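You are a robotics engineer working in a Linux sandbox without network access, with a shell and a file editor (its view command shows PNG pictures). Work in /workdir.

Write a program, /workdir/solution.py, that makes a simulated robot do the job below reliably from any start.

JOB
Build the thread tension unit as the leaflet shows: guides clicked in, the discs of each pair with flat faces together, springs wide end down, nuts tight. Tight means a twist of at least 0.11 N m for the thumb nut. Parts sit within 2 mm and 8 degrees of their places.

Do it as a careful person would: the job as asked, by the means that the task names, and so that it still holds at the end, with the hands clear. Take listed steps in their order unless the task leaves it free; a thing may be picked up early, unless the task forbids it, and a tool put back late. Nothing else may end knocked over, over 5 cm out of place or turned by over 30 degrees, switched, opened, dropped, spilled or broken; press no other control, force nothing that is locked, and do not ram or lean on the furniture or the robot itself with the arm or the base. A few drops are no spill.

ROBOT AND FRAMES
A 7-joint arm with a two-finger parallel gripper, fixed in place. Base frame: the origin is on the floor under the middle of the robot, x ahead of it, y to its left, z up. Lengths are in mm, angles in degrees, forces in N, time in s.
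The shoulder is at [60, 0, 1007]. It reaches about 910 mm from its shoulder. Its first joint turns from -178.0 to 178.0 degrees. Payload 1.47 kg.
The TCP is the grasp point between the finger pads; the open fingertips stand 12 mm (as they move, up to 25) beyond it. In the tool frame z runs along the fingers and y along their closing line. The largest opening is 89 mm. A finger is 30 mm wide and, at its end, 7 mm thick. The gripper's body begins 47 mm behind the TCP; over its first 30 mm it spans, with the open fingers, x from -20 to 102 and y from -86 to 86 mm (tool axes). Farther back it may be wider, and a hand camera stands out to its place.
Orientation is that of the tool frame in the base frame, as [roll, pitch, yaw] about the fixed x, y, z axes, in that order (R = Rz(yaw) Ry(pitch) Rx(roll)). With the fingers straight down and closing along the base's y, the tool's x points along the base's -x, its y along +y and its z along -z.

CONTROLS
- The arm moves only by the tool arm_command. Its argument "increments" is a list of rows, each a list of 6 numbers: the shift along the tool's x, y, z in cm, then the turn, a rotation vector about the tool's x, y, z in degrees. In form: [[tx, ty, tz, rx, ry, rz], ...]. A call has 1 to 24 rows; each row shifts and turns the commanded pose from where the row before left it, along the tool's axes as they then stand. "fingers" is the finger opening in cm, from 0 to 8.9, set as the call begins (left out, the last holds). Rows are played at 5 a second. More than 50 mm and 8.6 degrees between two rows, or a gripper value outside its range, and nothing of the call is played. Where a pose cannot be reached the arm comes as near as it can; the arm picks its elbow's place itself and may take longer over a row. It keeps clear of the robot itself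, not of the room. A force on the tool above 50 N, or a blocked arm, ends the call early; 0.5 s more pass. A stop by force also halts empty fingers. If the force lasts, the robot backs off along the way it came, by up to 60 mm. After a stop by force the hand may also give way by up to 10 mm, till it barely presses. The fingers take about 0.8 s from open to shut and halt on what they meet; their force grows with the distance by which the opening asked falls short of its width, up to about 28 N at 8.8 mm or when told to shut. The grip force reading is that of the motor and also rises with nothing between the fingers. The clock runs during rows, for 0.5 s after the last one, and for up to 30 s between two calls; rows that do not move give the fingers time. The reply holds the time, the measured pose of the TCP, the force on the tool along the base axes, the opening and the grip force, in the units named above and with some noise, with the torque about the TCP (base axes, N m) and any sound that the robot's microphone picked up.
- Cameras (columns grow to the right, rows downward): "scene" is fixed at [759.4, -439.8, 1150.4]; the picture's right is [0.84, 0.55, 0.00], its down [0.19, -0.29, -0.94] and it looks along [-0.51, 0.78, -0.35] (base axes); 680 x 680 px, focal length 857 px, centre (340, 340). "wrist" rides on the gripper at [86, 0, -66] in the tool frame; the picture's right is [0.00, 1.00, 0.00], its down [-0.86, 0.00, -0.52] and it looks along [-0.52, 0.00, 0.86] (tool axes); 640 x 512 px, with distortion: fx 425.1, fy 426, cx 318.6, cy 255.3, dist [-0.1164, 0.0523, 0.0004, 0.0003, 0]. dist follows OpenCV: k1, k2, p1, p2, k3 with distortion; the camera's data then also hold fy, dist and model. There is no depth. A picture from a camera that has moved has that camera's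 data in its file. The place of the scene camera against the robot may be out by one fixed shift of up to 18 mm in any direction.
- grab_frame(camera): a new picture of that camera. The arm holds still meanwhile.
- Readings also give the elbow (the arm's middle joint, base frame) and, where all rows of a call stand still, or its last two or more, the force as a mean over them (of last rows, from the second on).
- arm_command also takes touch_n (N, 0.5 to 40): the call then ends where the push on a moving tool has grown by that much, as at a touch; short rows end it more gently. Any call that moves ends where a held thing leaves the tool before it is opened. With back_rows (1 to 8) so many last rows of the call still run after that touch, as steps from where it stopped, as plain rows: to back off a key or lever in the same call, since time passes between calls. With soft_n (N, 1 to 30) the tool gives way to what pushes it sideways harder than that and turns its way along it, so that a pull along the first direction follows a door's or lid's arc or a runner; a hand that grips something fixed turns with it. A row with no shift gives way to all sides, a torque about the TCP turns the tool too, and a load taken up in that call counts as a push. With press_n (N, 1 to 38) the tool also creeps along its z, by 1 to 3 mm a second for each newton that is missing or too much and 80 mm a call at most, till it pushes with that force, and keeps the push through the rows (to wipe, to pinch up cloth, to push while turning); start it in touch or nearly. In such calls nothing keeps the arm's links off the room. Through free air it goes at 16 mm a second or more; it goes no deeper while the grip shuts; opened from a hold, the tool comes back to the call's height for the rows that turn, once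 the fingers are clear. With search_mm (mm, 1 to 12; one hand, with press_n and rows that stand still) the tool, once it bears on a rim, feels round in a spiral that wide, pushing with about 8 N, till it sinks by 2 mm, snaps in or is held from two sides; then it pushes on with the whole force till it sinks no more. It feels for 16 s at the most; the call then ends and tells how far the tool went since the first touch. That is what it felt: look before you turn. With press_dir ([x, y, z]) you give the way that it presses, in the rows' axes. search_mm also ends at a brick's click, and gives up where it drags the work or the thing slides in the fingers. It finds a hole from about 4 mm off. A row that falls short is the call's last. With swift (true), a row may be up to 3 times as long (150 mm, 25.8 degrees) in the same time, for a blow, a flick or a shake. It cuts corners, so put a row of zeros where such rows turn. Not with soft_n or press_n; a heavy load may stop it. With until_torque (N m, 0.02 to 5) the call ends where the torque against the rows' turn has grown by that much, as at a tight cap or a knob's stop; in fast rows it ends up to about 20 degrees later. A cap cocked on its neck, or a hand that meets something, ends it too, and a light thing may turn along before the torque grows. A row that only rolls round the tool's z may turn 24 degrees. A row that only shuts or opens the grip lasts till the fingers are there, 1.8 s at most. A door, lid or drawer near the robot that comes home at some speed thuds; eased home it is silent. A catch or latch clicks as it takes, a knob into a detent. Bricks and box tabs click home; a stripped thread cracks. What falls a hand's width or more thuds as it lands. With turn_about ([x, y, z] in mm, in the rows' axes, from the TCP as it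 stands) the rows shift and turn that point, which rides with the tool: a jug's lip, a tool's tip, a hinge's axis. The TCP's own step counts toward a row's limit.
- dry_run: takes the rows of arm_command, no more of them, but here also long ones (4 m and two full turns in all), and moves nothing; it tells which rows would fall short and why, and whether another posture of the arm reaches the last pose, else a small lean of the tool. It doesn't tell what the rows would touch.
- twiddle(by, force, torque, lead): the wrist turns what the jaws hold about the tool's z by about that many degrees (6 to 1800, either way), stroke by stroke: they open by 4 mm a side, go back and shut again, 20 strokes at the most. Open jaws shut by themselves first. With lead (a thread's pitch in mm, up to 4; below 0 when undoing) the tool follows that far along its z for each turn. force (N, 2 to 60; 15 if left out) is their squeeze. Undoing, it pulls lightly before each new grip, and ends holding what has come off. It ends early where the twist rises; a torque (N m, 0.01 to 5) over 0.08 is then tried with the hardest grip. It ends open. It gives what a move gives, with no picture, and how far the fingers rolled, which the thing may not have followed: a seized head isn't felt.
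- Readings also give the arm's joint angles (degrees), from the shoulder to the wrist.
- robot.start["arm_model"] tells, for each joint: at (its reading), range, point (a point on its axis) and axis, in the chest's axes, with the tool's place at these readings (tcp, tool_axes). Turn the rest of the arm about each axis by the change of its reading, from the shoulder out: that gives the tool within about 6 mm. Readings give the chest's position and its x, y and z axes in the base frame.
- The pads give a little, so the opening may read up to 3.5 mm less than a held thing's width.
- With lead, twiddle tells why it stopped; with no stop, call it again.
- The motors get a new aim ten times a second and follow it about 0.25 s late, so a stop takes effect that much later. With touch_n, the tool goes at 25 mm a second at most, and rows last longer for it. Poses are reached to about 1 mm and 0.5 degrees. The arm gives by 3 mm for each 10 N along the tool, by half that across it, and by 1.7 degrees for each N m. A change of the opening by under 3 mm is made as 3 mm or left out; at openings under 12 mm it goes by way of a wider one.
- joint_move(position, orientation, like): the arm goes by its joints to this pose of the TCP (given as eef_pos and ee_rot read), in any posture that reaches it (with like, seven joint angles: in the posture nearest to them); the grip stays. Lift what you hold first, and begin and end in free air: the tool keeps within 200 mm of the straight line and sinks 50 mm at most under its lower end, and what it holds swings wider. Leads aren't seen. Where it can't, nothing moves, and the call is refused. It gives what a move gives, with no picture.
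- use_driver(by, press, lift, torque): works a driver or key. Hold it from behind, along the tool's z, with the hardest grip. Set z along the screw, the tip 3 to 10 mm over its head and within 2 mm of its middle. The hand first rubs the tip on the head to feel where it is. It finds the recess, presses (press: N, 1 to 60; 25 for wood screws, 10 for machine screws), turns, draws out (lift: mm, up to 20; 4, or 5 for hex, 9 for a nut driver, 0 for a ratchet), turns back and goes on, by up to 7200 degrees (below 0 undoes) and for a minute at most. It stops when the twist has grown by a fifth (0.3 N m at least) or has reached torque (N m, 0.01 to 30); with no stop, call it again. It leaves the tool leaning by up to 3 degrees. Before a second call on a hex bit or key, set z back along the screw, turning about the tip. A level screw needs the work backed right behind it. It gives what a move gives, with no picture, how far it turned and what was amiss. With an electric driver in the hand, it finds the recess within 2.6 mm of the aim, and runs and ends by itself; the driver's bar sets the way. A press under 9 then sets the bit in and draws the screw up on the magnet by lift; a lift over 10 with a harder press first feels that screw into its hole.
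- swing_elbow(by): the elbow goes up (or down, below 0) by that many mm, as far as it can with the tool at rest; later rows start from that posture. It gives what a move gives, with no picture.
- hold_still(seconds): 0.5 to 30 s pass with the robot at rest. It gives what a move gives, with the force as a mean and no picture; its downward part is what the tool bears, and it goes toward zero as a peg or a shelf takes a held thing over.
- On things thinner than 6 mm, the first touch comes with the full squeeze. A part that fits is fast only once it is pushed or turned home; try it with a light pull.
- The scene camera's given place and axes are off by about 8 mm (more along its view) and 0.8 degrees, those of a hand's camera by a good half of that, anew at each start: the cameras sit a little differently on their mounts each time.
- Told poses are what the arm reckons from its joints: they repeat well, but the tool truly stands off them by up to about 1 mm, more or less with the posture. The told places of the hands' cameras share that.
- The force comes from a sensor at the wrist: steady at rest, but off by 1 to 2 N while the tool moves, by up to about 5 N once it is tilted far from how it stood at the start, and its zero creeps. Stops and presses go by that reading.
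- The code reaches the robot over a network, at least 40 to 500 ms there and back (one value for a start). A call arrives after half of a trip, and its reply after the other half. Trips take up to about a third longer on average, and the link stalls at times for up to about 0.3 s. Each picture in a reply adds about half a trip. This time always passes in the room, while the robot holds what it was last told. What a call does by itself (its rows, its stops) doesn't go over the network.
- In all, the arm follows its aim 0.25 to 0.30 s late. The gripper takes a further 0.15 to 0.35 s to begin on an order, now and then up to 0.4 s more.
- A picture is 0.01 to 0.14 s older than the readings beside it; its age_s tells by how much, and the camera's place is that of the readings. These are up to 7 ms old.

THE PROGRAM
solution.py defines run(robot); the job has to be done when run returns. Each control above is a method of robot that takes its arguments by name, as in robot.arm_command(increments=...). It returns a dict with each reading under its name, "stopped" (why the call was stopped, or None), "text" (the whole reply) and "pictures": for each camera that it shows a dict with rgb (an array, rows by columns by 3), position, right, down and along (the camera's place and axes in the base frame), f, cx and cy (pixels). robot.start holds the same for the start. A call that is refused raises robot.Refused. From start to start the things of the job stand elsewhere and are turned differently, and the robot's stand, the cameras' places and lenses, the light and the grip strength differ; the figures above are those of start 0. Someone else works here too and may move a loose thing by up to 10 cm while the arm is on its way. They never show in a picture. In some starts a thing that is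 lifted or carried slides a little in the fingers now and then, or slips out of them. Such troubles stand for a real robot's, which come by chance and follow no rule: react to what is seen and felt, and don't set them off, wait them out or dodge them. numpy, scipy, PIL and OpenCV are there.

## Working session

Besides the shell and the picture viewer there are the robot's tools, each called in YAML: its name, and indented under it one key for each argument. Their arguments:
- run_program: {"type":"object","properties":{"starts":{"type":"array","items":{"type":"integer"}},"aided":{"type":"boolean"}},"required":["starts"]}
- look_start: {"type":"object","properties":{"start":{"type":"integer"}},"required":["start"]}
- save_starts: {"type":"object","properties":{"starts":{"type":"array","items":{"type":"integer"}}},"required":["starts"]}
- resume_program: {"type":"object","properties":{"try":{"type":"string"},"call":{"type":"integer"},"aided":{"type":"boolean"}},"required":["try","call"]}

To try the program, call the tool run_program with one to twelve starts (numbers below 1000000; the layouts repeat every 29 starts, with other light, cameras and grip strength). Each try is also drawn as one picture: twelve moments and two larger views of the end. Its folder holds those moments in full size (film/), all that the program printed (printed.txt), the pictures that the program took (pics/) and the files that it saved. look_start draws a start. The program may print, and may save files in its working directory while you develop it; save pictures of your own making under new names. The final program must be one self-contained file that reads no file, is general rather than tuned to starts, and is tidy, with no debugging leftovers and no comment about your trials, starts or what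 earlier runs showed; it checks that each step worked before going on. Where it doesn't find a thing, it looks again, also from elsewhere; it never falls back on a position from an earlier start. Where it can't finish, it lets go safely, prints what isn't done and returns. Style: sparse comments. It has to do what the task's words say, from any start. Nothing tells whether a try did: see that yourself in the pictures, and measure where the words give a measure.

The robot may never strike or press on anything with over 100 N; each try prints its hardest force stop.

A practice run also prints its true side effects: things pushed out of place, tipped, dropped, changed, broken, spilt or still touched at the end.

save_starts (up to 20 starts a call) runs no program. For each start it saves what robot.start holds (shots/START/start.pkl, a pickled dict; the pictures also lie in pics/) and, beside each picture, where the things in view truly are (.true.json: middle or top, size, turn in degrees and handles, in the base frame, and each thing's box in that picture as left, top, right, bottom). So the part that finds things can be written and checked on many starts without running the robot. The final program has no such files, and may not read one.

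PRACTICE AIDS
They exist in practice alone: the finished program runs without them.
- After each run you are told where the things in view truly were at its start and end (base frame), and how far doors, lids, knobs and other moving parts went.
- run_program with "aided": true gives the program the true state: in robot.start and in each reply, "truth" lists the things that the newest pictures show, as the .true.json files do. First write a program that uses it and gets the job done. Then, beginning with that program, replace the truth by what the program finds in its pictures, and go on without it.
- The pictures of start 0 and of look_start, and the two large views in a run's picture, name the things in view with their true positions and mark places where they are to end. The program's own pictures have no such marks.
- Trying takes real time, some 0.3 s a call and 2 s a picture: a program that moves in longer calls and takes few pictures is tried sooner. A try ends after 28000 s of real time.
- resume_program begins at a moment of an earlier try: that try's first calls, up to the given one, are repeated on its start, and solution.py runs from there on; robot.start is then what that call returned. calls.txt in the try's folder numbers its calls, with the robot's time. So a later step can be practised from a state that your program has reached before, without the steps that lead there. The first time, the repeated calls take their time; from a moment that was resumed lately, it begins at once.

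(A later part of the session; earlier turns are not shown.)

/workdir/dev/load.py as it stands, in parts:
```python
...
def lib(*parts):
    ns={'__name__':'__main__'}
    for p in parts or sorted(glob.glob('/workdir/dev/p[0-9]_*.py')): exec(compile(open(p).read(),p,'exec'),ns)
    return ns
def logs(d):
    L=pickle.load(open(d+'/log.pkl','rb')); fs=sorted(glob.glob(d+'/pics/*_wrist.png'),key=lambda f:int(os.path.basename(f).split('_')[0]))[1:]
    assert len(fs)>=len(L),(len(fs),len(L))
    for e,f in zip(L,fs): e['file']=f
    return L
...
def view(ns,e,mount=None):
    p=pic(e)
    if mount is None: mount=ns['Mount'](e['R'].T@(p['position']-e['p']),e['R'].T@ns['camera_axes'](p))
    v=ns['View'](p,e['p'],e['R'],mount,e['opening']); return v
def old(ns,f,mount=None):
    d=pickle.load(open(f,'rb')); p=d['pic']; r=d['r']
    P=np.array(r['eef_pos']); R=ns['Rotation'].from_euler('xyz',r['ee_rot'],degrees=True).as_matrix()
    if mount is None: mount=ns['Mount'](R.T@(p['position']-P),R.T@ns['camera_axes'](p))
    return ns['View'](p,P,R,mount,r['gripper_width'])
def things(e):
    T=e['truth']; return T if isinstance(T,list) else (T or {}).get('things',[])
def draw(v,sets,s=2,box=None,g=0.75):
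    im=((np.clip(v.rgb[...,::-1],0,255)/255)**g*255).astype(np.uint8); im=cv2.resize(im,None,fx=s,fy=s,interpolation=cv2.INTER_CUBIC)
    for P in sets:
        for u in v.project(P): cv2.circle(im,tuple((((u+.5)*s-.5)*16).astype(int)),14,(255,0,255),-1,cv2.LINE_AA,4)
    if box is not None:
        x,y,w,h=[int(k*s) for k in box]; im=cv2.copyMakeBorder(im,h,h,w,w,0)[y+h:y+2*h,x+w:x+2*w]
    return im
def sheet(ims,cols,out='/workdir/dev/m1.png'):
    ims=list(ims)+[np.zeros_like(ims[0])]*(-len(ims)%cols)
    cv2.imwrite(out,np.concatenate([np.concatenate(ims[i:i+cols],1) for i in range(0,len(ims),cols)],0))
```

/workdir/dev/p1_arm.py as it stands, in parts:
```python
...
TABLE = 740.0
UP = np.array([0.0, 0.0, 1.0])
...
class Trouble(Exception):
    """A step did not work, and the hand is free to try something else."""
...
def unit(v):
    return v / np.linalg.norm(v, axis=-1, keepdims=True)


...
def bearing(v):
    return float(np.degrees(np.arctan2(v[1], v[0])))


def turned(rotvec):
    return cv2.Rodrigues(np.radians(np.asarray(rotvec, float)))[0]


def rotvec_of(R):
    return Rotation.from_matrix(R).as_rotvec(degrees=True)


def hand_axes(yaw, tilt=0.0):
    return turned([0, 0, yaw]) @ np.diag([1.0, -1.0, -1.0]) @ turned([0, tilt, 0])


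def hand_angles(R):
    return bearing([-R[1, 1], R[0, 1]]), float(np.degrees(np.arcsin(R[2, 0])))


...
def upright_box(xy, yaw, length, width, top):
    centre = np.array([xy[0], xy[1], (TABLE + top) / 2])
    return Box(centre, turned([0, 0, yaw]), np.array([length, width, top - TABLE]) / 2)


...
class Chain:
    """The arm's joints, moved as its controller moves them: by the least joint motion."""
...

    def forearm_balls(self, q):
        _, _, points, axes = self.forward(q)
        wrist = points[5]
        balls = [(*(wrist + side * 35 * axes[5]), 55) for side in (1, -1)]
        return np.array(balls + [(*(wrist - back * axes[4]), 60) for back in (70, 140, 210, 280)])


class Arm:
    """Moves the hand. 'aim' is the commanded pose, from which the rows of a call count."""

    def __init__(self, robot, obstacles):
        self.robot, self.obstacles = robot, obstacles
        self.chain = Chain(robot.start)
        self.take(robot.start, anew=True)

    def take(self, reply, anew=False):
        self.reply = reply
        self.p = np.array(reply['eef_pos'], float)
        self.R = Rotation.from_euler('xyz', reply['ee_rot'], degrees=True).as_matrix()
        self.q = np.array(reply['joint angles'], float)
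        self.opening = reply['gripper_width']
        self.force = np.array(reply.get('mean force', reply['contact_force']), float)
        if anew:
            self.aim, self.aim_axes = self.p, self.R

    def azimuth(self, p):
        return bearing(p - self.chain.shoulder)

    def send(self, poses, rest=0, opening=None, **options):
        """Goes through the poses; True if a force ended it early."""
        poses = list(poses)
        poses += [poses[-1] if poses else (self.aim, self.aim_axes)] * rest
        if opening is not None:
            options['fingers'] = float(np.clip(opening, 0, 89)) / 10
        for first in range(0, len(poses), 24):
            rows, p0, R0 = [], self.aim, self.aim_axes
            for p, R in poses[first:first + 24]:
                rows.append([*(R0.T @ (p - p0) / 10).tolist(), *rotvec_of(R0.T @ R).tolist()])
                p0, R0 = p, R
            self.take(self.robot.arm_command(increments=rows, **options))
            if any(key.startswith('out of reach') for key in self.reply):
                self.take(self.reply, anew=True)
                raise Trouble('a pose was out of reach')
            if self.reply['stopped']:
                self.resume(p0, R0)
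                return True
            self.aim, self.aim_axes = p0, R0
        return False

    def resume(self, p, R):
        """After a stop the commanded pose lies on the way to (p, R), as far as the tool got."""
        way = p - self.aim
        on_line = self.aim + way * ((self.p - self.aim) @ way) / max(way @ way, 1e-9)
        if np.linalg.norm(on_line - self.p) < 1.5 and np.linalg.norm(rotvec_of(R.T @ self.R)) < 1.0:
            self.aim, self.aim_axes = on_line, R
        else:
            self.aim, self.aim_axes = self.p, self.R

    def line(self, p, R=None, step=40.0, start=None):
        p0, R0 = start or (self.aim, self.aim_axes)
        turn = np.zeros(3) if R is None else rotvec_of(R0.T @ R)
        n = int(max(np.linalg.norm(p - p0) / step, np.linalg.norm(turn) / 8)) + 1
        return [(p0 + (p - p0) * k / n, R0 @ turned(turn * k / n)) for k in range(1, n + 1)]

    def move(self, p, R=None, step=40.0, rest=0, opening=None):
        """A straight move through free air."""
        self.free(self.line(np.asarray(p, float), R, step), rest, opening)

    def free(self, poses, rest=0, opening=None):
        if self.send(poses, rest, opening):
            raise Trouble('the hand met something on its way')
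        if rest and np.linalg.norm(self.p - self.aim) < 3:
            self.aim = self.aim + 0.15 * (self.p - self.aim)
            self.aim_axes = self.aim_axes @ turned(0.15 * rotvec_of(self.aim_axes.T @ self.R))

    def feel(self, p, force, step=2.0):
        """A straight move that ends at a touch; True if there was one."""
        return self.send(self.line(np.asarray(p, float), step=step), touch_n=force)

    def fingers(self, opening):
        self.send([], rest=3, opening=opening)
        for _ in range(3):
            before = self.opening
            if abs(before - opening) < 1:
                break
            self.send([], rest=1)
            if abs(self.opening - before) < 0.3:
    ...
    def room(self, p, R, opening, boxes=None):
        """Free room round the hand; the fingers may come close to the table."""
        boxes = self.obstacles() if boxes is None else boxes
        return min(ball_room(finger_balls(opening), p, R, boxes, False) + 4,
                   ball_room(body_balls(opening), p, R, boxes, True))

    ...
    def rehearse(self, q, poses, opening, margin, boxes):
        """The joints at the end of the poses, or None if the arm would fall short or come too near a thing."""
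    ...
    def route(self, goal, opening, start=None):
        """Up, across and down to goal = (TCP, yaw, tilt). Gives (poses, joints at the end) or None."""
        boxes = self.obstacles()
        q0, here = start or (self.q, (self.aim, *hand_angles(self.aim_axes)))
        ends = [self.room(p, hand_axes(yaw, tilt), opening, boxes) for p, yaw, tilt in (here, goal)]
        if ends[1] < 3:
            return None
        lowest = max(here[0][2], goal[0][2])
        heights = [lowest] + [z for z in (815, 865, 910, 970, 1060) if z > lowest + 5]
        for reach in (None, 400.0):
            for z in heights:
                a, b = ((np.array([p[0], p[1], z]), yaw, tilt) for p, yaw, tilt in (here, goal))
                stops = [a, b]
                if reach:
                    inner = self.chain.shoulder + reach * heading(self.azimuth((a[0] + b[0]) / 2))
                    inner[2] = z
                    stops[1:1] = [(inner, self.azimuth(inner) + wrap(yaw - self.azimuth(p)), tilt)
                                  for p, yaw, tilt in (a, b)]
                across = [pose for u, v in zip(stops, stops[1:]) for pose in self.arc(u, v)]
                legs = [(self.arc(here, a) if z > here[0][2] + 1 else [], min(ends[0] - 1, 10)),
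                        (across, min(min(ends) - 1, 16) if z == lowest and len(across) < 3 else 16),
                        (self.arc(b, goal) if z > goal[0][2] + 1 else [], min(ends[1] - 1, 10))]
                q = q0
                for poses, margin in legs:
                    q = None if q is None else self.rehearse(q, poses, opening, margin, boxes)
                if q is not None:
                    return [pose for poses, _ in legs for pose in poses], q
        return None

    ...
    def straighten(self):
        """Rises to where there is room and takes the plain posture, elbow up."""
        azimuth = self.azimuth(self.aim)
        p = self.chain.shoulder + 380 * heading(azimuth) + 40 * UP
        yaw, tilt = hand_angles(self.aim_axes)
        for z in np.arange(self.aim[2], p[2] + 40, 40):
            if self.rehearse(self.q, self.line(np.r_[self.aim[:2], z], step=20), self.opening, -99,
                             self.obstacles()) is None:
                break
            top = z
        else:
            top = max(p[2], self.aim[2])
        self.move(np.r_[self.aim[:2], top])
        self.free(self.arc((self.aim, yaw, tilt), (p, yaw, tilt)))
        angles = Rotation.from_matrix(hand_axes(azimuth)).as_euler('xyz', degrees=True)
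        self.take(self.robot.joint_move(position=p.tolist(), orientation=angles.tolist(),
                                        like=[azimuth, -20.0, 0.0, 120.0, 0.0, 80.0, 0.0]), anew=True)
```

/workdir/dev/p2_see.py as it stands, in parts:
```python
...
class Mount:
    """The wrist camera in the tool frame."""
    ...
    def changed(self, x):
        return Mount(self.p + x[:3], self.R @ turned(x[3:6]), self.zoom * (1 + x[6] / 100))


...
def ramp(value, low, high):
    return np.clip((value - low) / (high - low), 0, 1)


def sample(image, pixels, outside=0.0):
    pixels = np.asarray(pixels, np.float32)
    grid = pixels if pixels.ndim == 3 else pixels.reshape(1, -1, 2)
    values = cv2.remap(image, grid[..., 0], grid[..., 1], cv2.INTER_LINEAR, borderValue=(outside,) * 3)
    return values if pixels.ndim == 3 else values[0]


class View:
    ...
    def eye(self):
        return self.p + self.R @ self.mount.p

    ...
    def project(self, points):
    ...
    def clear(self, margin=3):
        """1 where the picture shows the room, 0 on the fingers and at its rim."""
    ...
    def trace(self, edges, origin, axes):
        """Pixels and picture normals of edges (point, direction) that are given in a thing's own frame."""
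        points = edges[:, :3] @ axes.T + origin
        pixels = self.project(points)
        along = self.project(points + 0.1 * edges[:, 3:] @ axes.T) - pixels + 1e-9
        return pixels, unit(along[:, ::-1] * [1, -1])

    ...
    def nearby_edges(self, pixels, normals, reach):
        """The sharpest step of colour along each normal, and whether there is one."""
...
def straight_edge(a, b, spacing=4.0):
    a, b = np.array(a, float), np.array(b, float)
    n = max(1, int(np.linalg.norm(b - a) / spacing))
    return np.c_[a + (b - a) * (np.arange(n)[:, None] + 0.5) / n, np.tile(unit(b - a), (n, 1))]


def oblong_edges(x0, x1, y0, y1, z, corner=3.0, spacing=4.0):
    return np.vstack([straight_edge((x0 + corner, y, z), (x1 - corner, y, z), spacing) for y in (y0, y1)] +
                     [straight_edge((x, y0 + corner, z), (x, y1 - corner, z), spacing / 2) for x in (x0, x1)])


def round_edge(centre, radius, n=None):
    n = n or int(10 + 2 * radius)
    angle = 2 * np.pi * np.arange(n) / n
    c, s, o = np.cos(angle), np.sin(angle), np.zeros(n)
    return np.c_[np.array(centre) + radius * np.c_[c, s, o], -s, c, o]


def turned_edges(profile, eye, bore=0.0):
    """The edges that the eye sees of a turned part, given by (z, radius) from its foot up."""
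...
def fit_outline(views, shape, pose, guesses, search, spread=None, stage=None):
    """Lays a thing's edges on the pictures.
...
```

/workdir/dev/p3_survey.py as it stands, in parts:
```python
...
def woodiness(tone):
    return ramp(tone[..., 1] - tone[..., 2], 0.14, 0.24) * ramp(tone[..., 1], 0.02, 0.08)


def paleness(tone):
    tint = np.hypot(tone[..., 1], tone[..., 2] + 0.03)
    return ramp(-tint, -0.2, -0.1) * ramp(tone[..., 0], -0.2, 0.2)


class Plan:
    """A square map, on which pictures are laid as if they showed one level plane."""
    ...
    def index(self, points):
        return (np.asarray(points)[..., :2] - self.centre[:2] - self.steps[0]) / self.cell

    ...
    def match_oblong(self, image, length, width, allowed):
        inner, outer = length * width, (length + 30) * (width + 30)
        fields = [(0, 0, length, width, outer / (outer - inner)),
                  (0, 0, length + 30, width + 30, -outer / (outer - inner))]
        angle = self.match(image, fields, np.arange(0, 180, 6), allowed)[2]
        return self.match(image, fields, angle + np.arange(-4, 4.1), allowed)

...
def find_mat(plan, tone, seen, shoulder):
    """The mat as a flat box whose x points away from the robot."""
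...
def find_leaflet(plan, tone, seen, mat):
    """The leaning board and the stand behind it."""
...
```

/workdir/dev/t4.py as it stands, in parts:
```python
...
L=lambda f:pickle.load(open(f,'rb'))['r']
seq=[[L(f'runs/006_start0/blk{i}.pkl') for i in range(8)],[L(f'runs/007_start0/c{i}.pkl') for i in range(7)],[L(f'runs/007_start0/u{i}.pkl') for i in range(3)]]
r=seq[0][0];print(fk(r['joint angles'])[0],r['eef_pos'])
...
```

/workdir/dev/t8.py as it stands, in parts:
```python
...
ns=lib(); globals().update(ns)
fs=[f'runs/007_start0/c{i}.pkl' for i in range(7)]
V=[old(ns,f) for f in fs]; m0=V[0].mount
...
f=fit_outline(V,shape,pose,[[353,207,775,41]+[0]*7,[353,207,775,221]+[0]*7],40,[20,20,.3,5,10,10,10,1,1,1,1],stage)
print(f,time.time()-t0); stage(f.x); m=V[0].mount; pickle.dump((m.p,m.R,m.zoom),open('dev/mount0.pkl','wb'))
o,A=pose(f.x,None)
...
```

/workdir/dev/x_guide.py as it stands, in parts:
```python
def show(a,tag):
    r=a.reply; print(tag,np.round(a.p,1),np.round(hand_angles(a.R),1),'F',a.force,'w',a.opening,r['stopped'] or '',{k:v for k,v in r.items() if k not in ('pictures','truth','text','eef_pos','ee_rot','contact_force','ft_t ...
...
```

View /workdir/dev/m1.png

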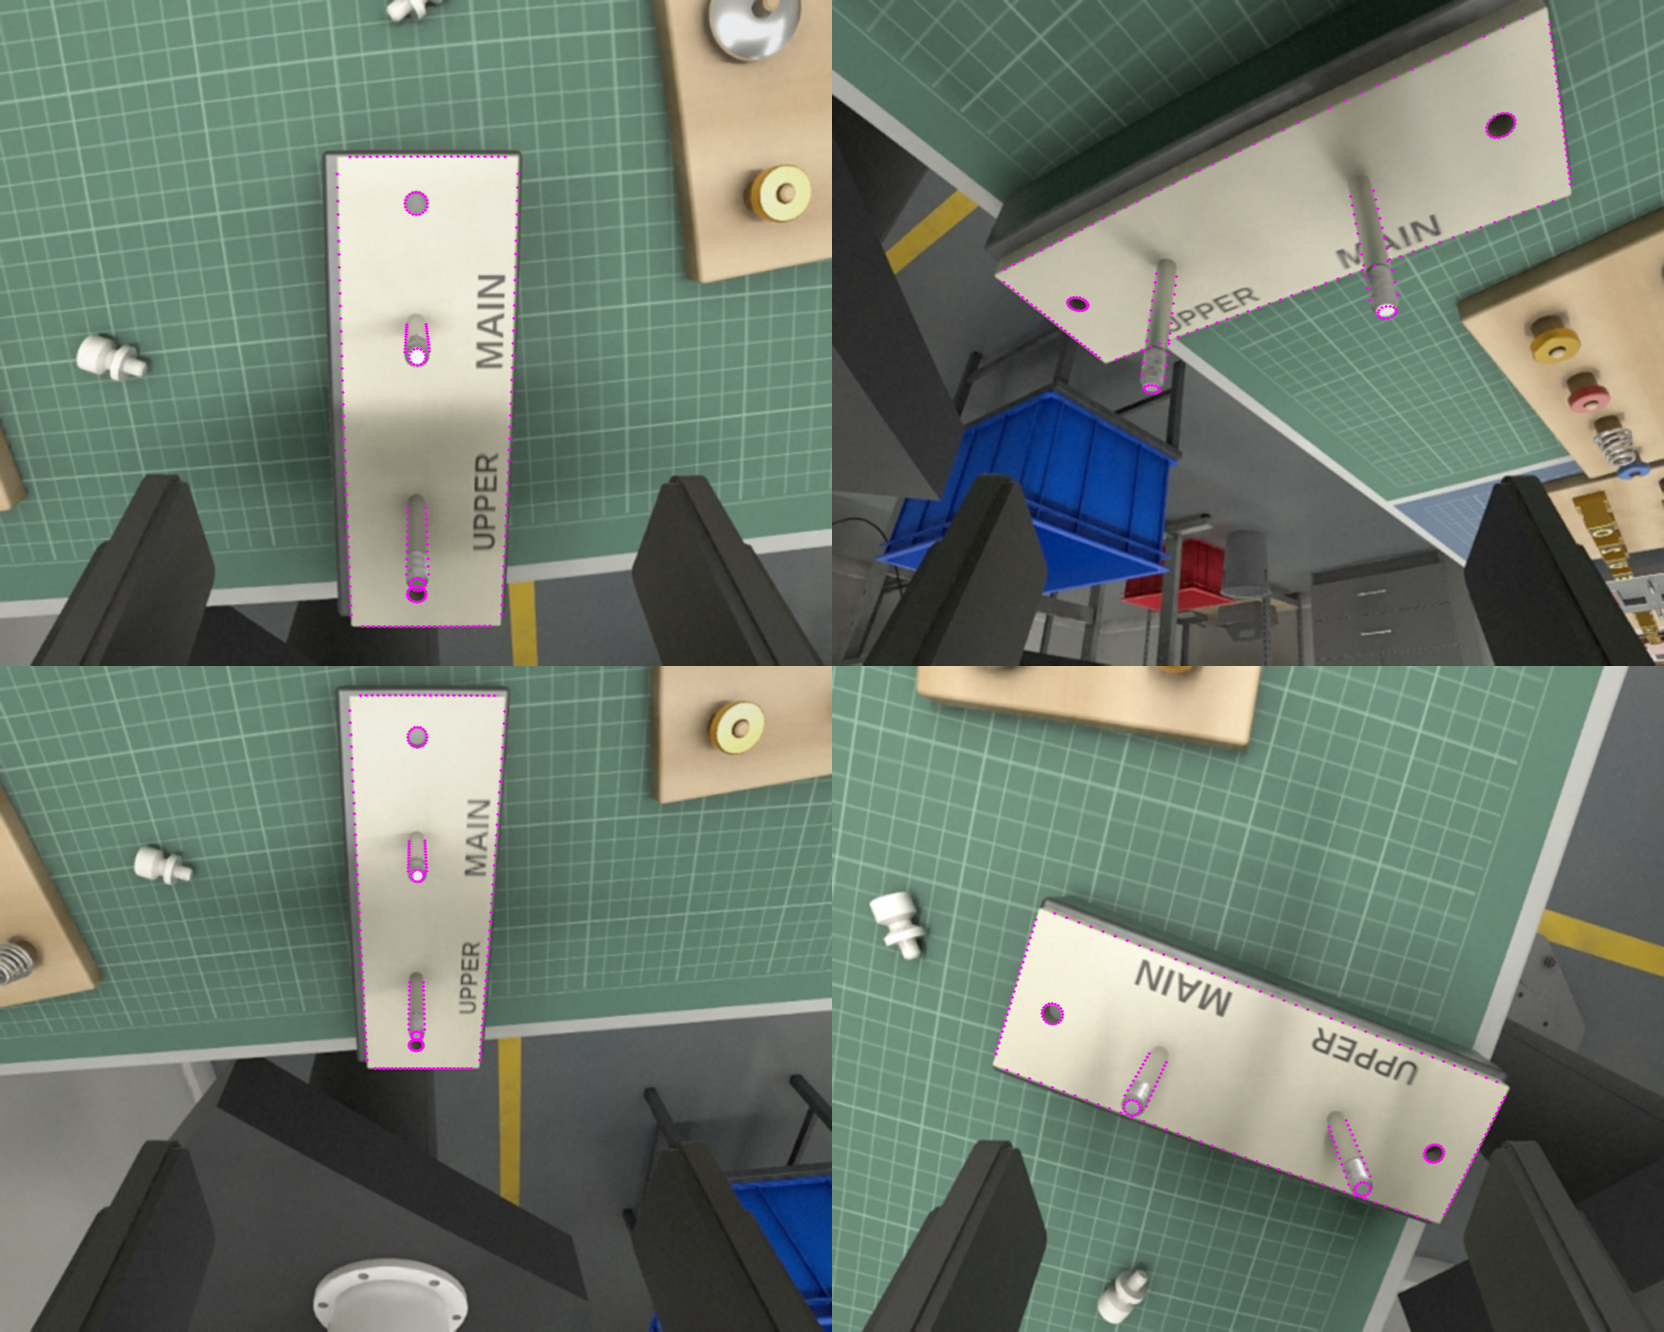

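```bash
cd /workdir && cat > dev/p4_things.py <<'E'


# ---------------------------------------------------------------- the kit

@dataclass
class Kind:
    """A turned part. profile: (height, radius) from its foot up, as it is fitted. grip: the fingertips' height
    over its foot. peg: the height of its foot on its peg, seat: on the post, over the block's plate."""
    name: str
    profile: tuple
    grip: float = 0.0
    peg: float = 21.0
    seat: float = 0.0
    bore: float = 3.4

    @property
    def width(self):
        return 2 * max(r for _, r in self.profile)

    @property
    def height(self):
        return self.profile[-1][0]

    def edges(self, eye):
        return turned_edges(self.profile, eye, self.bore)


GUIDE = Kind('guide', ((0, 2.2), (0.8, 3), (6, 3), (6, 7), (9, 7), (11, 4), (13.5, 4), (15.5, 7), (24, 7)), bore=0)
FELT = Kind('felt washer', ((0, 9), (5, 9)), -1.0)
LOWER = Kind('lower disc', ((0, 15), (1.3, 15)), -2.5, peg=18.0)
UPPER = Kind('upper disc', ((3.7, 15), (5, 15)), 0.0)
COLLAR = Kind('brass collar', ((0, 9.3), (5, 9.3)), -1.0)
SPRING = Kind('cone spring', ((0, 10), (15, 6)), -2.0)
STOP = Kind('stop washer', ((0, 9), (4, 9)), -1.5)
NUT = Kind('thumb nut', ((0, 12), (14, 12)), 2.0)
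STACK = (FELT, LOWER, UPPER, COLLAR, SPRING, STOP, NUT)

PLATE, POST_TOP, POST_X, HOLE_X = TABLE + 35, TABLE + 80, 31.0, 68.0
BOARD_TOP, BOARD_SIZE = TABLE + 11, (215.0, 116.0)
BOARD_ORDERS = (((UPPER, NUT, LOWER, SPRING), (STOP, FELT, COLLAR, None)),
                ((None, UPPER, NUT, LOWER), (STOP, SPRING, FELT, COLLAR)))
E
cat > dev/t9.py <<'E'
import sys,time; sys.path.insert(0,'dev')
from load import *
ns=lib(); globals().update(ns)
m=Mount(*pickle.load(open('dev/mount0.pkl','rb')))
V=[old(ns,f'runs/007_start0/t{i}.pkl',m) for i in range(10)]
def feats(eye):
    F={}
    L,W=107.5,58
    for n,a,b in (('y-',(-L+4,-W,11),(L-4,-W,11)),('y+',(-L+4,W,11),(L-4,W,11)),('x-',(-L,-W+4,11),(-L,W-4,11)),('x+',(L,-W+4,11),(L,W-4,11))): F[n]=straight_edge(a,b)
    for j,row in enumerate(BOARD_ORDERS[1]):
        for i,k in enumerate(row):
            c=np.array([55*i-82.5,60*j-30,21 if k is None else k.peg])
            e=round_edge((0,0,0),3.5) if k is None else k.edges(eye-c)
            if k in (FELT,COLLAR,STOP,UPPER,LOWER): e=np.r_[turned_edges(k.profile,eye-c),round_edge((0,0,28-k.peg),2.8)]
            e[:,:3]+=c; F[k.name if k else 'sock']=e
    return F
shape=lambda eye:np.vstack(list(feats(eye).values()))
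pose=lambda x,v:(np.r_[x[:2],740.3],turned([0,0,x[2]]))
g=None; ims=[]
for v in V:
    f=fit_outline([v],shape,pose,[[566,132,140.8]],15); print(v.p,np.round(hand_angles(v.R)),f)
f=fit_outline(V,shape,pose,[[566,132,140.8]],15); o,A=pose(f.x,0)
v=V[0]
for k in BOARD_ORDERS[1][0]+BOARD_ORDERS[1][1]:
    if k is None: continue
    j=0 if k in BOARD_ORDERS[1][0] else 1; c=o+A@[55*BOARD_ORDERS[1][j].index(k)-82.5,60*j-30,k.peg]
    for v in sorted(V,key=lambda v:np.linalg.norm(v.eye-c)+1e3*(sample(v.clear(25),v.project(c))[0]<.9))[:2]:
        u=v.project(c); ims.append(draw(v,[shape((v.eye-o)@A)[:,:3]@A.T+o],2.5,(u[0]-60,u[1]-55,120,120)))
sheet(ims,5)
for n in ('y-','y+','x-','x+'):
    out=[]
    for v in V:
        E=feats((v.eye-o)@A)[n]; px,nn=v.trace(E,o,A); fd,ok=v.nearby_edges(px,nn,4); ok&=sample(v.clear(),px)>.99
        dirn=np.eye(3)['xy'.index(n[0])]*(1 if n[1]=='+' else -1); g=((v.project((E[:,:3]+dirn)@A.T+o)-px)*nn).sum(1)
        if ok.sum()>5: out.append(f"{np.median((((fd-px)*nn).sum(1)/g)[ok]):.2f}({(((v.eye-o)@A-E[0,:3])@dirn):.0f})")
    print(n,*out)
E
python dev/t9.py
```

```text
[520.6 208.  799.9] [20.  0.] Fit(x=array([567.11, 131.82, 140.81]), support=0.7072463768115942, count=345)
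[521.1 208.4 800.3] [100.  -0.] Fit(x=array([566.8 , 132.5 , 140.93]), support=0.6535626535626535, count=407)
[563.9 173.9 799.9] [51.  0.] Fit(x=array([567.08, 132.15, 140.84]), support=0.6442307692307693, count=520)
[605.9 137.8 799.9] [100.  -0.] Fit(x=array([566.54, 131.72, 140.8 ]), support=0.6238361266294227, count=537)
[567.9  92.6 800.2] [20.  0.] Fit(x=array([567.15, 131.78, 140.69]), support=0.5502008032128514, count=498)
[649.8 103.2 800.2] [51. -0.] Fit(x=array([566.8 , 131.84, 140.84]), support=0.6385542168674698, count=332)
[525.7 127.3 800.5] [-39.   0.] Fit(x=array([567.02, 131.42, 140.67]), support=0.570873786407767, count=515)
[525.8 128.  800.3] [-80.  -0.] Fit(x=array([566.83, 131.28, 140.67]), support=0.6160558464223386, count=573)
[566.1 133.5 900.1] [51.  0.] Fit(x=array([566.77, 132.09, 140.85]), support=0.7562674094707521, count=718)
[566.  133.  900.1] [-39.  -0.] Fit(x=array([567.47, 131.3 , 140.72]), support=0.7291666666666666, count=672)
y- 0.03(50) -0.01(29) 0.26(62) -0.53(28) -0.26(-9) -0.05(62) -0.53(-85) -0.87(-143) -0.21(32) -0.56(-55)
y+ -0.40(-166) -0.71(-145) -0.92(-178) -0.42(-144) -0.79(-107) -0.67(-178) -0.33(-31) 0.10(27) -0.72(-148) -0.52(-61)
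x- -0.45(-151) 0.16(-38) -0.15(-28) -0.38(-113)
x+ -0.20(-67) 0.05(46) 0.08(-75) -0.36(-168) -0.17(-148) 0.02(-102) -0.94(-196)
```

View /workdir/dev/m1.png

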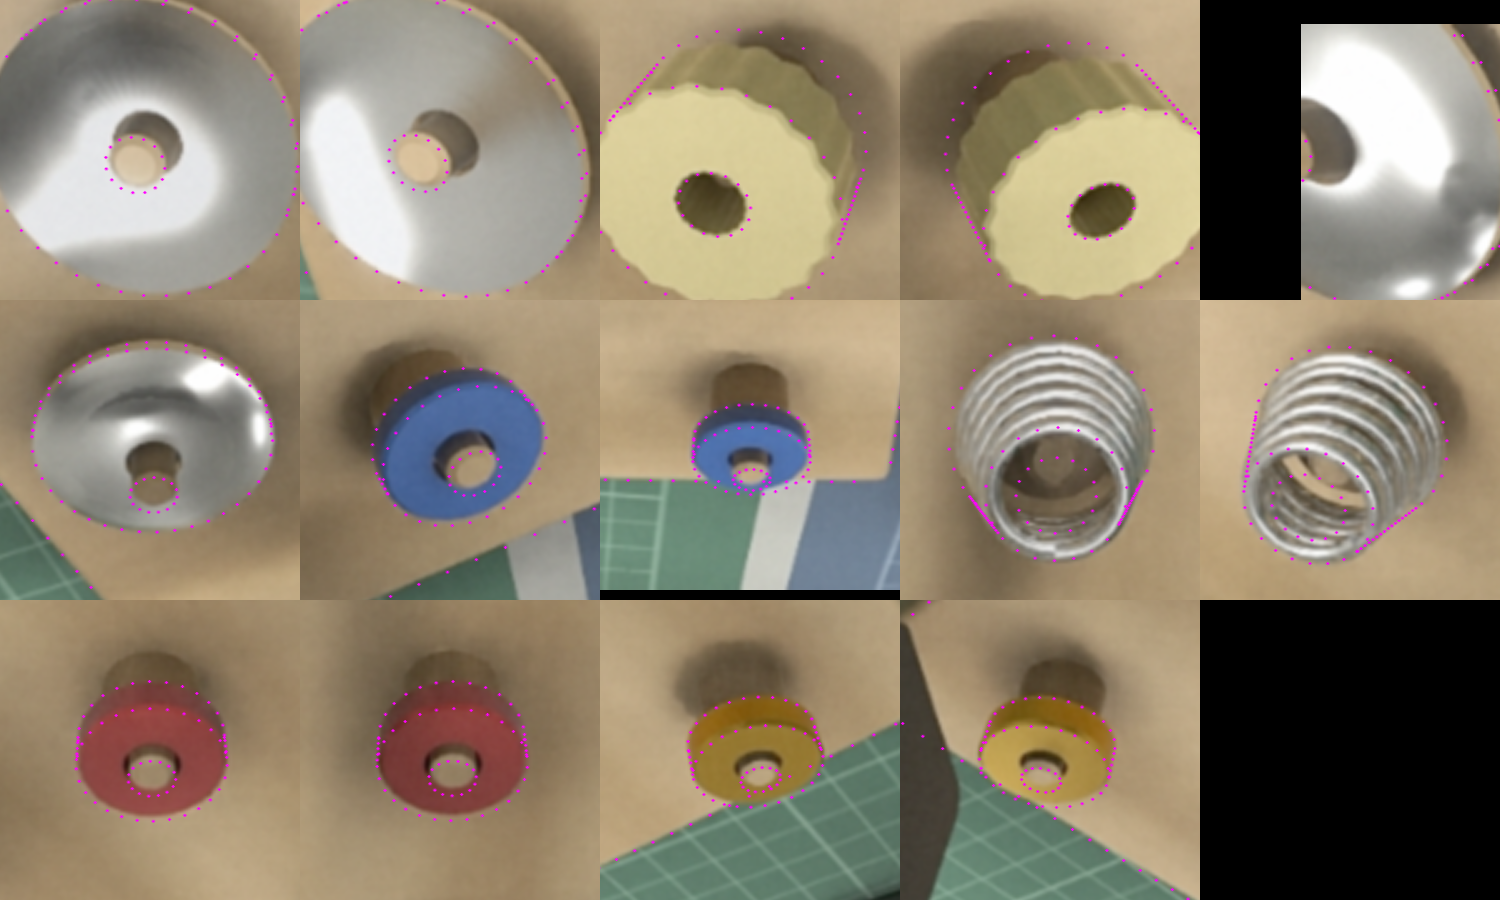

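```bash
cd /workdir && cat > dev/t10.py <<'E'
import sys,time; sys.path.insert(0,'dev')
from load import *
ns=lib(); globals().update(ns)
fs=[f'runs/007_start0/c{i}.pkl' for i in range(7)]+[f'runs/006_start0/blk{i}.pkl' for i in range(11)]
VB=[old(ns,f) for f in fs]; m0=VB[0].mount
for v in VB: v.mount=m0
def bshape(eye,y0=-31,y1=24,L=82):
    E=[oblong_edges(-L,L,y0,y1,0)]+[round_edge((s*68,0,0),3.4,20) for s in (1,-1)]
    for s in (1,-1):
        c=np.array([s*31,0,0.]); e=turned_edges([(4,3),(44,3),(45,2)],eye-c); e=e[(e[:,5]>.5)|(e[:,2]>44.5)]
        e=np.r_[e[e[:,5]>.5][::4],e[e[:,5]<.5]]; e[:,:3]+=c; E.append(e)
    return np.vstack(E)
def stage(x):
    for v in VB: v.mount=m0.changed(x[3:])
f=fit_outline(VB,bshape,lambda x,v:(np.r_[x[:2],775],turned([0,0,x[2]])),[[350,210,39.4]+[0]*7],40,[20,20,5,10,10,10,1,1,1,1],stage)
print(f); stage(f.x); m=VB[0].mount; pickle.dump((m.p,m.R,m.zoom),open('dev/mount0.pkl','wb')); print(m.p)
V=[old(ns,f'runs/007_start0/t{i}.pkl',m) for i in range(10)]+[old(ns,f'runs/006_start0/t{i}.pkl',m) for i in range(6)]
pos={(k.name.split()[0] if k else 'sock'):np.array([55*i-82.5,60*j-30,0]) for j,row in enumerate(BOARD_ORDERS[1]) for i,k in enumerate(row)}
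G={'felt':[(21,9),(26,9)],'stop':[(21,9),(25,9)],'brass':[(21,9.3),(26,9.3)],'upper':[(24.7,15),(26,15)],'lower':[(18,15),(19.3,15)],'thumb':[(24,11.7),(35,11.7)],'cone':[(21.5,9.6),(35.5,6)]}
X={'felt':[(28,2.3)],'stop':[(28,2.3)],'brass':[(28,2.3)],'upper':[(28,2.3)],'lower':[(28,2.3)],'thumb':[(35,3.3)],'cone':[],'sock':[(21,3.5)]}
T=dict(L=107.3,W=57.7,z=11.)
def feats(eye):
    F={}; L,W,z=T['L'],T['W'],T['z']
    F['Wn']=np.r_[straight_edge((-L+4,-W,z),(L-4,-W,z)),straight_edge((-L+4,W,z),(L-4,W,z))]
    F['Ln']=np.r_[straight_edge((-L,-W+4,z),(-L,W-4,z)),straight_edge((L,-W+4,z),(L,W-4,z))]
    for n,c in pos.items():
        if n in G:
            e=turned_edges(G[n],eye-c)
            for i,(z,r) in enumerate(G[n]): F[n,'G',i]=e[(abs(e[:,2]-z)<1e-6)&(abs(e[:,5])<1e-6)]+np.r_[c,0,0,0]
        for i,(z,r) in enumerate(X[n]): F[n,'X',i]=round_edge(c+z*UP,r)
    return F
shape=lambda eye:np.vstack(list(feats(eye).values()))
pose=lambda x,v:(np.r_[x[:2],740],turned([0,0,x[2]]))
for it in range(3):
    rows={}; xs=[]
    for v in V:
        f=fit_outline([v],shape,pose,[[567,132,140.8]],6); o,A=pose(f.x,0); xs.append(np.r_[f.x,f.support]); cl=v.clear()
        for k,E in feats((v.eye-o)@A).items():
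            if not len(E): continue
            px,nn=v.trace(E,o,A); fd,ok=v.nearby_edges(px,nn,2.5); ok&=sample(cl,px)>.99
            rad=np.sign(E[:,:3])*([0,1,0] if k=='Wn' else [1,0,0]) if isinstance(k,str) else unit((E[:,:3]-pos[k[0]])*[1,1,0])
            g=[((v.project((E[:,:3]+d)@A.T+o)-px)*nn).sum(1) for d in (UP,rad)]
            rows.setdefault(k,[]).append(np.c_[g[0],g[1],((fd-px)*nn).sum(1)][ok])
    for k,r in rows.items():
        r=np.vstack(r); s=least_squares(lambda d:np.r_[r[:,:2]@d-r[:,2],d*.5],[0,0],loss='cauchy',f_scale=.5); d=s.x
        if isinstance(k,str): T[k[0]]+=d[1]; T['z']+=d[0]/2
        else:
            D=G if k[1]=='G' else X; z,rr=D[k[0]][k[2]]; D[k[0]][k[2]]=(z+d[0],rr+d[1])
        if it==2: print(k,np.round(D[k[0]][k[2]],2) if not isinstance(k,str) else d,len(r),(abs(s.fun)<.7).mean().round(2))
print(T); xs=np.array(xs); print(xs.mean(0),xs.std(0))
E
python dev/t10.py
```

```text
Fit(x=array([349.09, 210.43,  39.39,   2.48,  -2.42,   5.39,  -0.03,   0.07,  -0.2 ,  -0.03]), support=0.7924712784160352, count=4091)
[ 89.06  -2.49 -59.83]
Wn [-0.04  0.03] 675 0.92
Ln [-0.08  0.03] 252 0.93
('sock', 'X', 0) [20.57  3.45] 80 0.7
('upper', 'G', 0) [23.42 14.68] 131 0.8
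('upper', 'G', 1) [25.34 14.98] 314 0.7
('upper', 'X', 0) [27.82  2.14] 119 0.46
('thumb', 'G', 0) [24.18 11.68] 151 0.71
('thumb', 'G', 1) [34.27 11.6 ] 271 0.68
('thumb', 'X', 0) [34.75  3.3 ] 136 0.87
('lower', 'G', 0) [17.03 14.57] 122 0.83
('lower', 'G', 1) [19.1  15.04] 277 0.72
('lower', 'X', 0) [27.7   2.05] 81 0.59
('stop', 'G', 0) [20.6   8.76] 71 0.79
('stop', 'G', 1) [24.02  8.8 ] 138 0.73
('stop', 'X', 0) [27.42  2.14] 69 0.68
('cone', 'G', 0) [21.98  9.34] 131 0.56
('cone', 'G', 1) [35.56  5.77] 164 0.55
('felt', 'G', 0) [20.89  8.85] 116 0.87
('felt', 'G', 1) [25.36  8.73] 230 0.7
('felt', 'X', 0) [26.69  2.63] 115 0.8
('brass', 'G', 0) [20.77  9.37] 103 0.9
('brass', 'G', 1) [25.46  9.03] 182 0.74
('brass', 'X', 0) [27.45  1.91] 88 0.76
{'L': np.float64(107.47896416925037), 'W': np.float64(57.548596869803674), 'z': np.float64(10.640381392681315)}
[566.97 131.94 140.78   0.53] [0.18 0.27 0.06 0.41]
```

```bash
cd /workdir && python - <<'E'
s=open('dev/p1_arm.py').read()
a=s.index('class Arm:'); b=s.index('    def line(self')
s=s[:a]+'''class Arm:
    """Moves the hand. 'aim' is the commanded pose, from which the rows of a call count; 'doubt' is its covariance."""

    def __init__(self, robot, obstacles):
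        self.robot, self.obstacles = robot, obstacles
        self.chain = Chain(robot.start)
        self.take(robot.start, anew=True)

    def take(self, reply, anew=False):
        self.reply = reply
        self.p = np.array(reply['eef_pos'], float)
        self.R = Rotation.from_euler('xyz', reply['ee_rot'], degrees=True).as_matrix()
        self.q = np.array(reply['joint angles'], float)
        self.opening = reply['gripper_width']
        self.force = np.array(reply.get('mean force', reply['contact_force']), float)
        self.heard = reply.get('heard') or ''
        if anew:
            self.aim, self.aim_axes = self.p, self.R
            self.doubt = np.diag([1.5] * 3 + [0.4] * 3) ** 2

    def azimuth(self, p):
        return bearing(p - self.chain.shoulder)

    def advance(self, p, R):
        """An error in the commanded turn grows into an error of place along the way."""
        spread = np.eye(6)
        spread[:3, 3:] = np.cross(np.radians(np.eye(3)), p - self.aim).T
        self.doubt = spread @ self.doubt @ spread.T + np.diag([0.03] * 3 + [0.004] * 3) ** 2
        self.aim, self.aim_axes = p, R

    def reckon(self):
        """Corrects the aim by a reading taken at rest in free air."""
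        error = np.r_[self.p - self.aim, rotvec_of(self.R @ self.aim_axes.T)]
        if np.abs(error[:3]).max() > 5 or np.abs(error[3:]).max() > 2:
            return self.take(self.reply, anew=True)
        gain = self.doubt @ np.linalg.inv(self.doubt + np.diag([0.4] * 3 + [0.2] * 3) ** 2)
        change = gain @ error
        self.aim, self.aim_axes = self.aim + change[:3], turned(change[3:]) @ self.aim_axes
        self.doubt = self.doubt - gain @ self.doubt

    def send(self, poses, rest=0, opening=None, **options):
        """Goes through the poses; True if that was ended early."""
        poses = list(poses)
        poses += [poses[-1] if poses else (self.aim, self.aim_axes)] * rest
        if opening is not None:
            options['fingers'] = float(np.clip(opening, 0, 89)) / 10
        for first in range(0, len(poses), 24):
            rows, p0, R0 = [], self.aim, self.aim_axes
            for p, R in poses[first:first + 24]:
                rows.append([*(R0.T @ (p - p0) / 10).tolist(), *rotvec_of(R0.T @ R).tolist()])
                p0, R0 = p, R
            self.take(self.robot.arm_command(increments=rows, **options))
            if any(key.startswith('out of reach') for key in self.reply):
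                self.take(self.reply, anew=True)
                raise Trouble('a pose was out of reach')
            if self.reply['stopped'] or 'press_n' in options:
                self.resume(p0, R0)
                return bool(self.reply['stopped'])
            self.advance(p0, R0)
        return False

    def resume(self, p, R):
        """After a stop the commanded pose lies on the way to (p, R), as far as the tool got."""
        way = unit(p - self.aim + 1e-9 * UP)
        on_line = self.aim + way * ((self.p - self.aim) @ way)
        if np.linalg.norm(rotvec_of(R.T @ self.R)) > 1.0 or np.linalg.norm(rotvec_of(R.T @ self.aim_axes)) > 1.0:
            return self.take(self.reply, anew=True)
        kept = "on the row's line" in str(self.reply['stopped']) and np.linalg.norm(on_line - self.p) < 2.5
        self.advance(on_line if kept else self.p, R)
        self.doubt[:3, :3] += np.outer(way, way) if kept else 2 * np.eye(3)

'''+s[b:]
a=s.index("        if rest and np.linalg.norm(self.p - self.aim) < 3:"); b=s.index('    def feel(')
s=s[:a]+"        if rest >= 2:\n            self.reckon()\n\n"+s[b:]
s=s.replace('''        for z in np.arange(self.aim[2], p[2] + 40, 40):
            if self.rehearse(self.q, self.line(np.r_[self.aim[:2], z], step=20), self.opening, -99,
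                             self.obstacles()) is None:
                break
            top = z
        else:
            top = max(p[2], self.aim[2])
        self.move(np.r_[self.aim[:2], top])
''','''        for z in np.arange(p[2], self.aim[2], -40):
            rise = self.line(np.r_[self.aim[:2], z], step=20)
            if self.rehearse(self.q, rise, self.opening, -99, self.obstacles()) is not None:
                self.move(rise[-1][0])
                break
''')
s=s.replace('''        ends = [self.room(p, hand_axes(yaw, tilt), opening, boxes) for p, yaw, tilt in (here, goal)]
        if ends[1] < 3:
            return None
''','''        ends = [self.room(p, hand_axes(yaw, tilt), opening, boxes) for p, yaw, tilt in (here, goal)]
        if ends[1] < 3 or not self.chain.may_reach(goal[0], hand_axes(*goal[1:])):
            return None
''')
s=s.replace('''    def forearm_balls(self, q):''','''    def may_reach(self, p, R):
        """A quick test on the distance of the last joint from the shoulder."""
        return 150 < np.linalg.norm(p - 247 * R[:, 2] - self.shoulder) < 715

    def forearm_balls(self, q):''')
open('dev/p1_arm.py','w').write(s)
E
cat > dev/p4_things.py <<'E'


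# ---------------------------------------------------------------- the kit

@dataclass(frozen=True)
class Kind:
    """A turned part, the way up that it is fitted. Heights count from its foot.

    rims: (height, radius) of its edges. grip: where the fingertips hold it. peg: its foot over the table while it
    is on its peg. seat, release: its foot over the block's plate when fitted and when let go.
    """
    name: str
    width: float
    height: float
    rims: tuple
    bore: float = 0.0
    grip: float = 0.0
    peg: float = 21.0
    seat: float = 0.0
    release: float = 0.0

    def edges(self, eye):
        return turned_edges(self.rims, eye, self.bore)


GUIDE = Kind('guide', 14, 24, ((0, 2.2), (0.8, 3), (6, 3), (6, 7), (9, 7), (11, 4), (13.5, 4), (15.5, 7), (24, 7)),
             seat=-6.0)
FELT = Kind('felt washer', 18, 5, ((0, 8.85), (4.5, 8.8)), 3.4, grip=-1.0, release=2.5)
LOWER = Kind('lower disc', 30, 5, ((-0.4, 14.8), (1.1, 15)), grip=-2.5, peg=18.0, seat=2.5, release=4.5)
UPPER = Kind('upper disc', 30, 5, ((3.0, 14.8), (4.5, 15)), grip=0.0, seat=7.5, release=9.0)
COLLAR = Kind('brass collar', 18.6, 5, ((0, 9.3), (4.5, 9.1)), 3.4, grip=-1.0, seat=9.5, release=15.0)
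SPRING = Kind('cone spring', 20, 15, ((1, 9.4), (14.6, 5.8)), grip=-2.0, seat=14.5, release=16.5)
STOP = Kind('stop washer', 18, 4, ((-0.2, 8.8), (3.2, 8.8)), 3.4, grip=-1.5, seat=29.0, release=31.0)
NUT = Kind('thumb nut', 24, 14, ((3.2, 11.7), (13.5, 11.6)), 3.3, grip=2.0, seat=33.0)
STACK = (FELT, LOWER, UPPER, COLLAR, SPRING, STOP, NUT)

PLATE, POST_TOP, POST_X, HOLE_X = TABLE + 35, TABLE + 80, 31.0, 68.0
BOARD_ORDERS = (((UPPER, NUT, LOWER, SPRING), (STOP, FELT, COLLAR, None)),
                ((None, UPPER, NUT, LOWER), (STOP, SPRING, FELT, COLLAR)))


def likeness(kind, tone):
    """How well each colour suits a kind of part, from 0 to 1."""
    red, blue = tone[..., 1], tone[..., 2]
    if kind is FELT:
        return ramp(red, 0.3, 0.5) * ramp(blue, -0.35, -0.2)
    if kind is STOP:
        return ramp(blue, 0.15, 0.3)
    if kind is COLLAR:
        return ramp(-blue, 0.3, 0.45) * ramp(-red, -0.55, -0.4) * ramp(-blue - 2 * red, -0.1, 0.05)
    if kind is NUT:
        return ramp(-blue - 2 * red, 0.0, 0.08) * ramp(-blue, 0.1, 0.18) * ramp(red, -0.1, -0.03)
    return paleness(tone) if kind is GUIDE else ramp(-np.hypot(red, blue), -0.2, -0.1)


def shifted(edges, by):
    return edges + np.r_[by, 0, 0, 0]


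class Fixture:
    """A thing that stands flat on the table; its frame has its origin there."""

    def __init__(self, place, yaw):
        self.x = np.array([place[0], place[1], yaw])

    @staticmethod
    def pose(x, view=None):
        return np.array([x[0], x[1], TABLE]), turned([0, 0, x[2]])

    @property
    def yaw(self):
        return self.x[2]

    def at(self, x, y, z):
        origin, axes = self.pose(self.x)
        return origin + axes @ [x, y, z - TABLE]

    def box(self, x, y, length, width, top):
        return upright_box(self.at(x, y, TABLE), self.yaw, length, width, top)


class Block(Fixture):
    def __init__(self, place, yaw):
        super().__init__(place, yaw)
        self.guides = set()
        self.stacks = {1: [], -1: []}

    def post(self, side, z=POST_TOP):
        return self.at(side * POST_X, 0, z)

    def hole(self, side, z=PLATE):
        return self.at(side * HOLE_X, 0, z)

    def stack_top(self, side):
        return PLATE + max([kind.seat + kind.height for kind in self.stacks[side]], default=0)

    def edges(self, eye):
        edges = [oblong_edges(-82, 82, -31, 24, PLATE - TABLE)]
        for side in (1, -1):
            if side not in self.guides:
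                edges.append(round_edge((side * HOLE_X, 0, PLATE - TABLE), 3.4, 20))
            foot, top = np.array([side * POST_X, 0, self.stack_top(side) - TABLE + 4]), POST_TOP - TABLE
            if foot[2] < top - 5:
                post = turned_edges(((0, 3), (top - foot[2] - 1, 3), (top - foot[2], 2)), eye - foot)
                upright, tip = post[:, 5] > 0.5, post[:, 2] == top - foot[2]
                edges.append(shifted(np.r_[post[upright][::4], post[tip]], foot))
        return np.vstack(edges)

    def boxes(self):
        boxes = [self.box(0, 0, 170, 64, PLATE)]
        boxes += [self.box(side * HOLE_X, 0, 14, 14, PLATE + 19) for side in self.guides]
        for side, stack in self.stacks.items():
            boxes.append(self.box(side * POST_X, 0, 6, 6, POST_TOP))
            boxes += [self.box(side * POST_X, 0, kind.width, kind.width, PLATE + kind.seat + kind.height)
                      for kind in stack]
        return boxes


class Board(Fixture):
    """A peg board; 'parts' tells what is still on which peg."""
    LENGTH, WIDTH, TOP = 215.0, 115.0, TABLE + 10.7

    def __init__(self, place, yaw, order):
        super().__init__(place, yaw)
        self.parts = {(55 * i - 82.5, 60 * j - 30.0): kind for j, row in enumerate(order) for i, kind in enumerate(row)}

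    def edges(self, eye):
        edges = [oblong_edges(-self.LENGTH / 2, self.LENGTH / 2, -self.WIDTH / 2, self.WIDTH / 2, self.TOP - TABLE)]
        for peg, kind in self.parts.items():
            if kind:
                foot = np.array([*peg, kind.peg])
                edges.append(shifted(turned_edges(kind.rims, eye - foot, kind.bore if kind is NUT else 0), foot))
        return np.vstack(edges)

    def boxes(self):
        boxes = [self.box(0, 0, self.LENGTH, self.WIDTH, self.TOP)]
        for peg, kind in self.parts.items():
            width, top = (kind.width, max(kind.peg + kind.height, 28)) if kind else (12, 28)
            boxes.append(self.box(*peg, width, width, TABLE + top))
        return boxes


def find_boards(plan, views, allowed):
    """The two peg boards, each with the order of parts that its colours show."""
    tone, seen = plan.lay(views, Board.TOP, 30)
    wood = woodiness(tone) * seen
    boards = []
    for _ in range(2):
        score, place, yaw = plan.match_oblong(wood, Board.LENGTH, Board.WIDTH, allowed)
        if score < 0.5:
            raise Trouble('a peg board is not in sight')
        near = Plan(place, 140, 1.5)
        tone, _ = near.lay(views, TABLE + 25, 30)
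        colours = {kind: cv2.dilate(cv2.blur(likeness(kind, tone), (7, 7)), np.ones((11, 11)))
                   for kind in (FELT, STOP, COLLAR)}
        options = [Board(place, yaw + turn, order) for turn in (0, 180) for order in BOARD_ORDERS]
        scores = [sum(sample(colours[kind], near.index(board.at(*peg, TABLE)))[0]
                      for peg, kind in board.parts.items() if kind in colours) for board in options]
        if max(scores) < 1.2:
            raise Trouble('the parts on a peg board are not recognised')
        boards.append(options[int(np.argmax(scores))])
        allowed = allowed & ~plan.near(boards[-1].boxes()[:1], 40)
    return boards


def find_block(plan, views, allowed):
    tone, seen = plan.lay(views, PLATE, 30)
    score, place, yaw = plan.match_oblong(paleness(tone) * seen, 164, 55, allowed)
    if score < 0.5:
        raise Trouble('the block is not in sight')
    return Block(place, yaw)


def spots(plan, image, size, allowed, least):
    """Places where the image holds a patch of about this size, the clearest first."""
    image = image.astype(np.float32)
    sigma = 0.3 * size / plan.cell
    blur = cv2.GaussianBlur(image, (0, 0), sigma)
    xy = np.gradient(np.gradient(blur, axis=0), axis=1)
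    xx, yy = (np.gradient(np.gradient(blur, axis=k), axis=k) for k in (1, 0))
    roundness = -sigma ** 2 * ((xx + yy) / 2 + np.hypot((xx - yy) / 2, xy))
    peaks = (roundness == cv2.dilate(roundness, np.ones((2 * int(2 * sigma) + 1,) * 2))) & (roundness > least) & allowed
    order = np.argsort(-roundness[peaks])
    return plan.points[peaks][order], roundness[peaks][order]
E
cat > dev/t11.py <<'E'
import sys,time; sys.path.insert(0,'dev')
from load import *
ns=lib(); globals().update(ns); ims=[]
for s in (3,6,8,12,16,25):
    t0=time.time()
    L=logs(f'runs/009_start{s}'); V=[view(ns,e) for e in L]; sh=np.array([60,0,1007.])
    plan=Plan(V[1].p,600,3.0); tone,seen=plan.lay(V,TABLE,30)
    mat=find_mat(plan,tone,seen,sh); leaf=find_leaflet(plan,tone,seen,mat)
    allowed=plan.near([mat],10)&~plan.near(leaf[:2],20)
    blk=find_block(plan,V,allowed); bs=find_boards(plan,V,allowed)
    T={(t['name'],tuple(t['centre'])):t for e in L for t in things(e)}
    err=[min(np.linalg.norm(b.at(*p,0)[:2]-t['centre'][:2]) for t in T.values() if t['name'].split()[-1]==k.name.split()[-1] and (k is LOWER)==(t['tilt']==180)) for b in bs for p,k in b.parts.items() if k]
    fine=Plan(mat.centre,480,2.0); tone,seen=fine.lay(V,747,30)
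    ok=seen&fine.near([mat],25)&~fine.near(leaf[:2]+blk.boxes()[:1]+[b.boxes()[0] for b in bs],-4)
    P,S=spots(fine,paleness(tone)*seen,17,ok,0.03)
    G=[t['centre'] for t in T.values() if 'guide' in t['name']]
    print(s,np.round(err),[(round(float(sc),2),round(min(np.linalg.norm(p[:2]-g[:2]) for g in G))) for p,sc in zip(P[:6],S)],len(G),round(time.time()-t0,1))
E
python dev/t11.py
```

```text
3 [ 7.  7.  8.  8.  9.  8.  9.  9.  9. 11.  9.  9. 10. 11.] [(0.2, 9), (0.16, 278), (0.16, 585), (0.15, 237), (0.13, 618), (0.13, 177)] 1 1.4
6 [2. 2. 2. 2. 2. 2. 2. 3. 2. 2. 5. 3. 2. 1.] [(0.2, 11), (0.19, 474), (0.16, 219), (0.16, 265), (0.16, 237), (0.16, 592)] 1 1.1
8 [4. 5. 6. 2. 3. 4. 5. 3. 3. 3. 3. 3. 2. 3.] [(0.22, 452), (0.19, 8), (0.16, 357), (0.16, 353), (0.16, 192), (0.15, 187)] 1 1.4
12 [2. 1. 2. 2. 2. 2. 2. 3. 3. 3. 3. 3. 3. 3.] [(0.21, 8), (0.2, 658), (0.19, 727), (0.17, 403), (0.16, 251), (0.16, 178)] 1 1.5
16 [ 8.  8.  8.  7.  7.  6.  6. 10.  9.  9.  8. 11. 10.  9.] [(0.21, 121), (0.2, 590), (0.18, 12), (0.17, 276), (0.16, 309), (0.16, 417)] 1 1.2
25 [2. 2. 2. 2. 1. 1. 2. 3. 3. 4. 2. 2. 3. 4.] [(0.21, 10), (0.19, 444), (0.17, 403), (0.16, 394), (0.16, 356), (0.15, 440)] 1 1.2
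```

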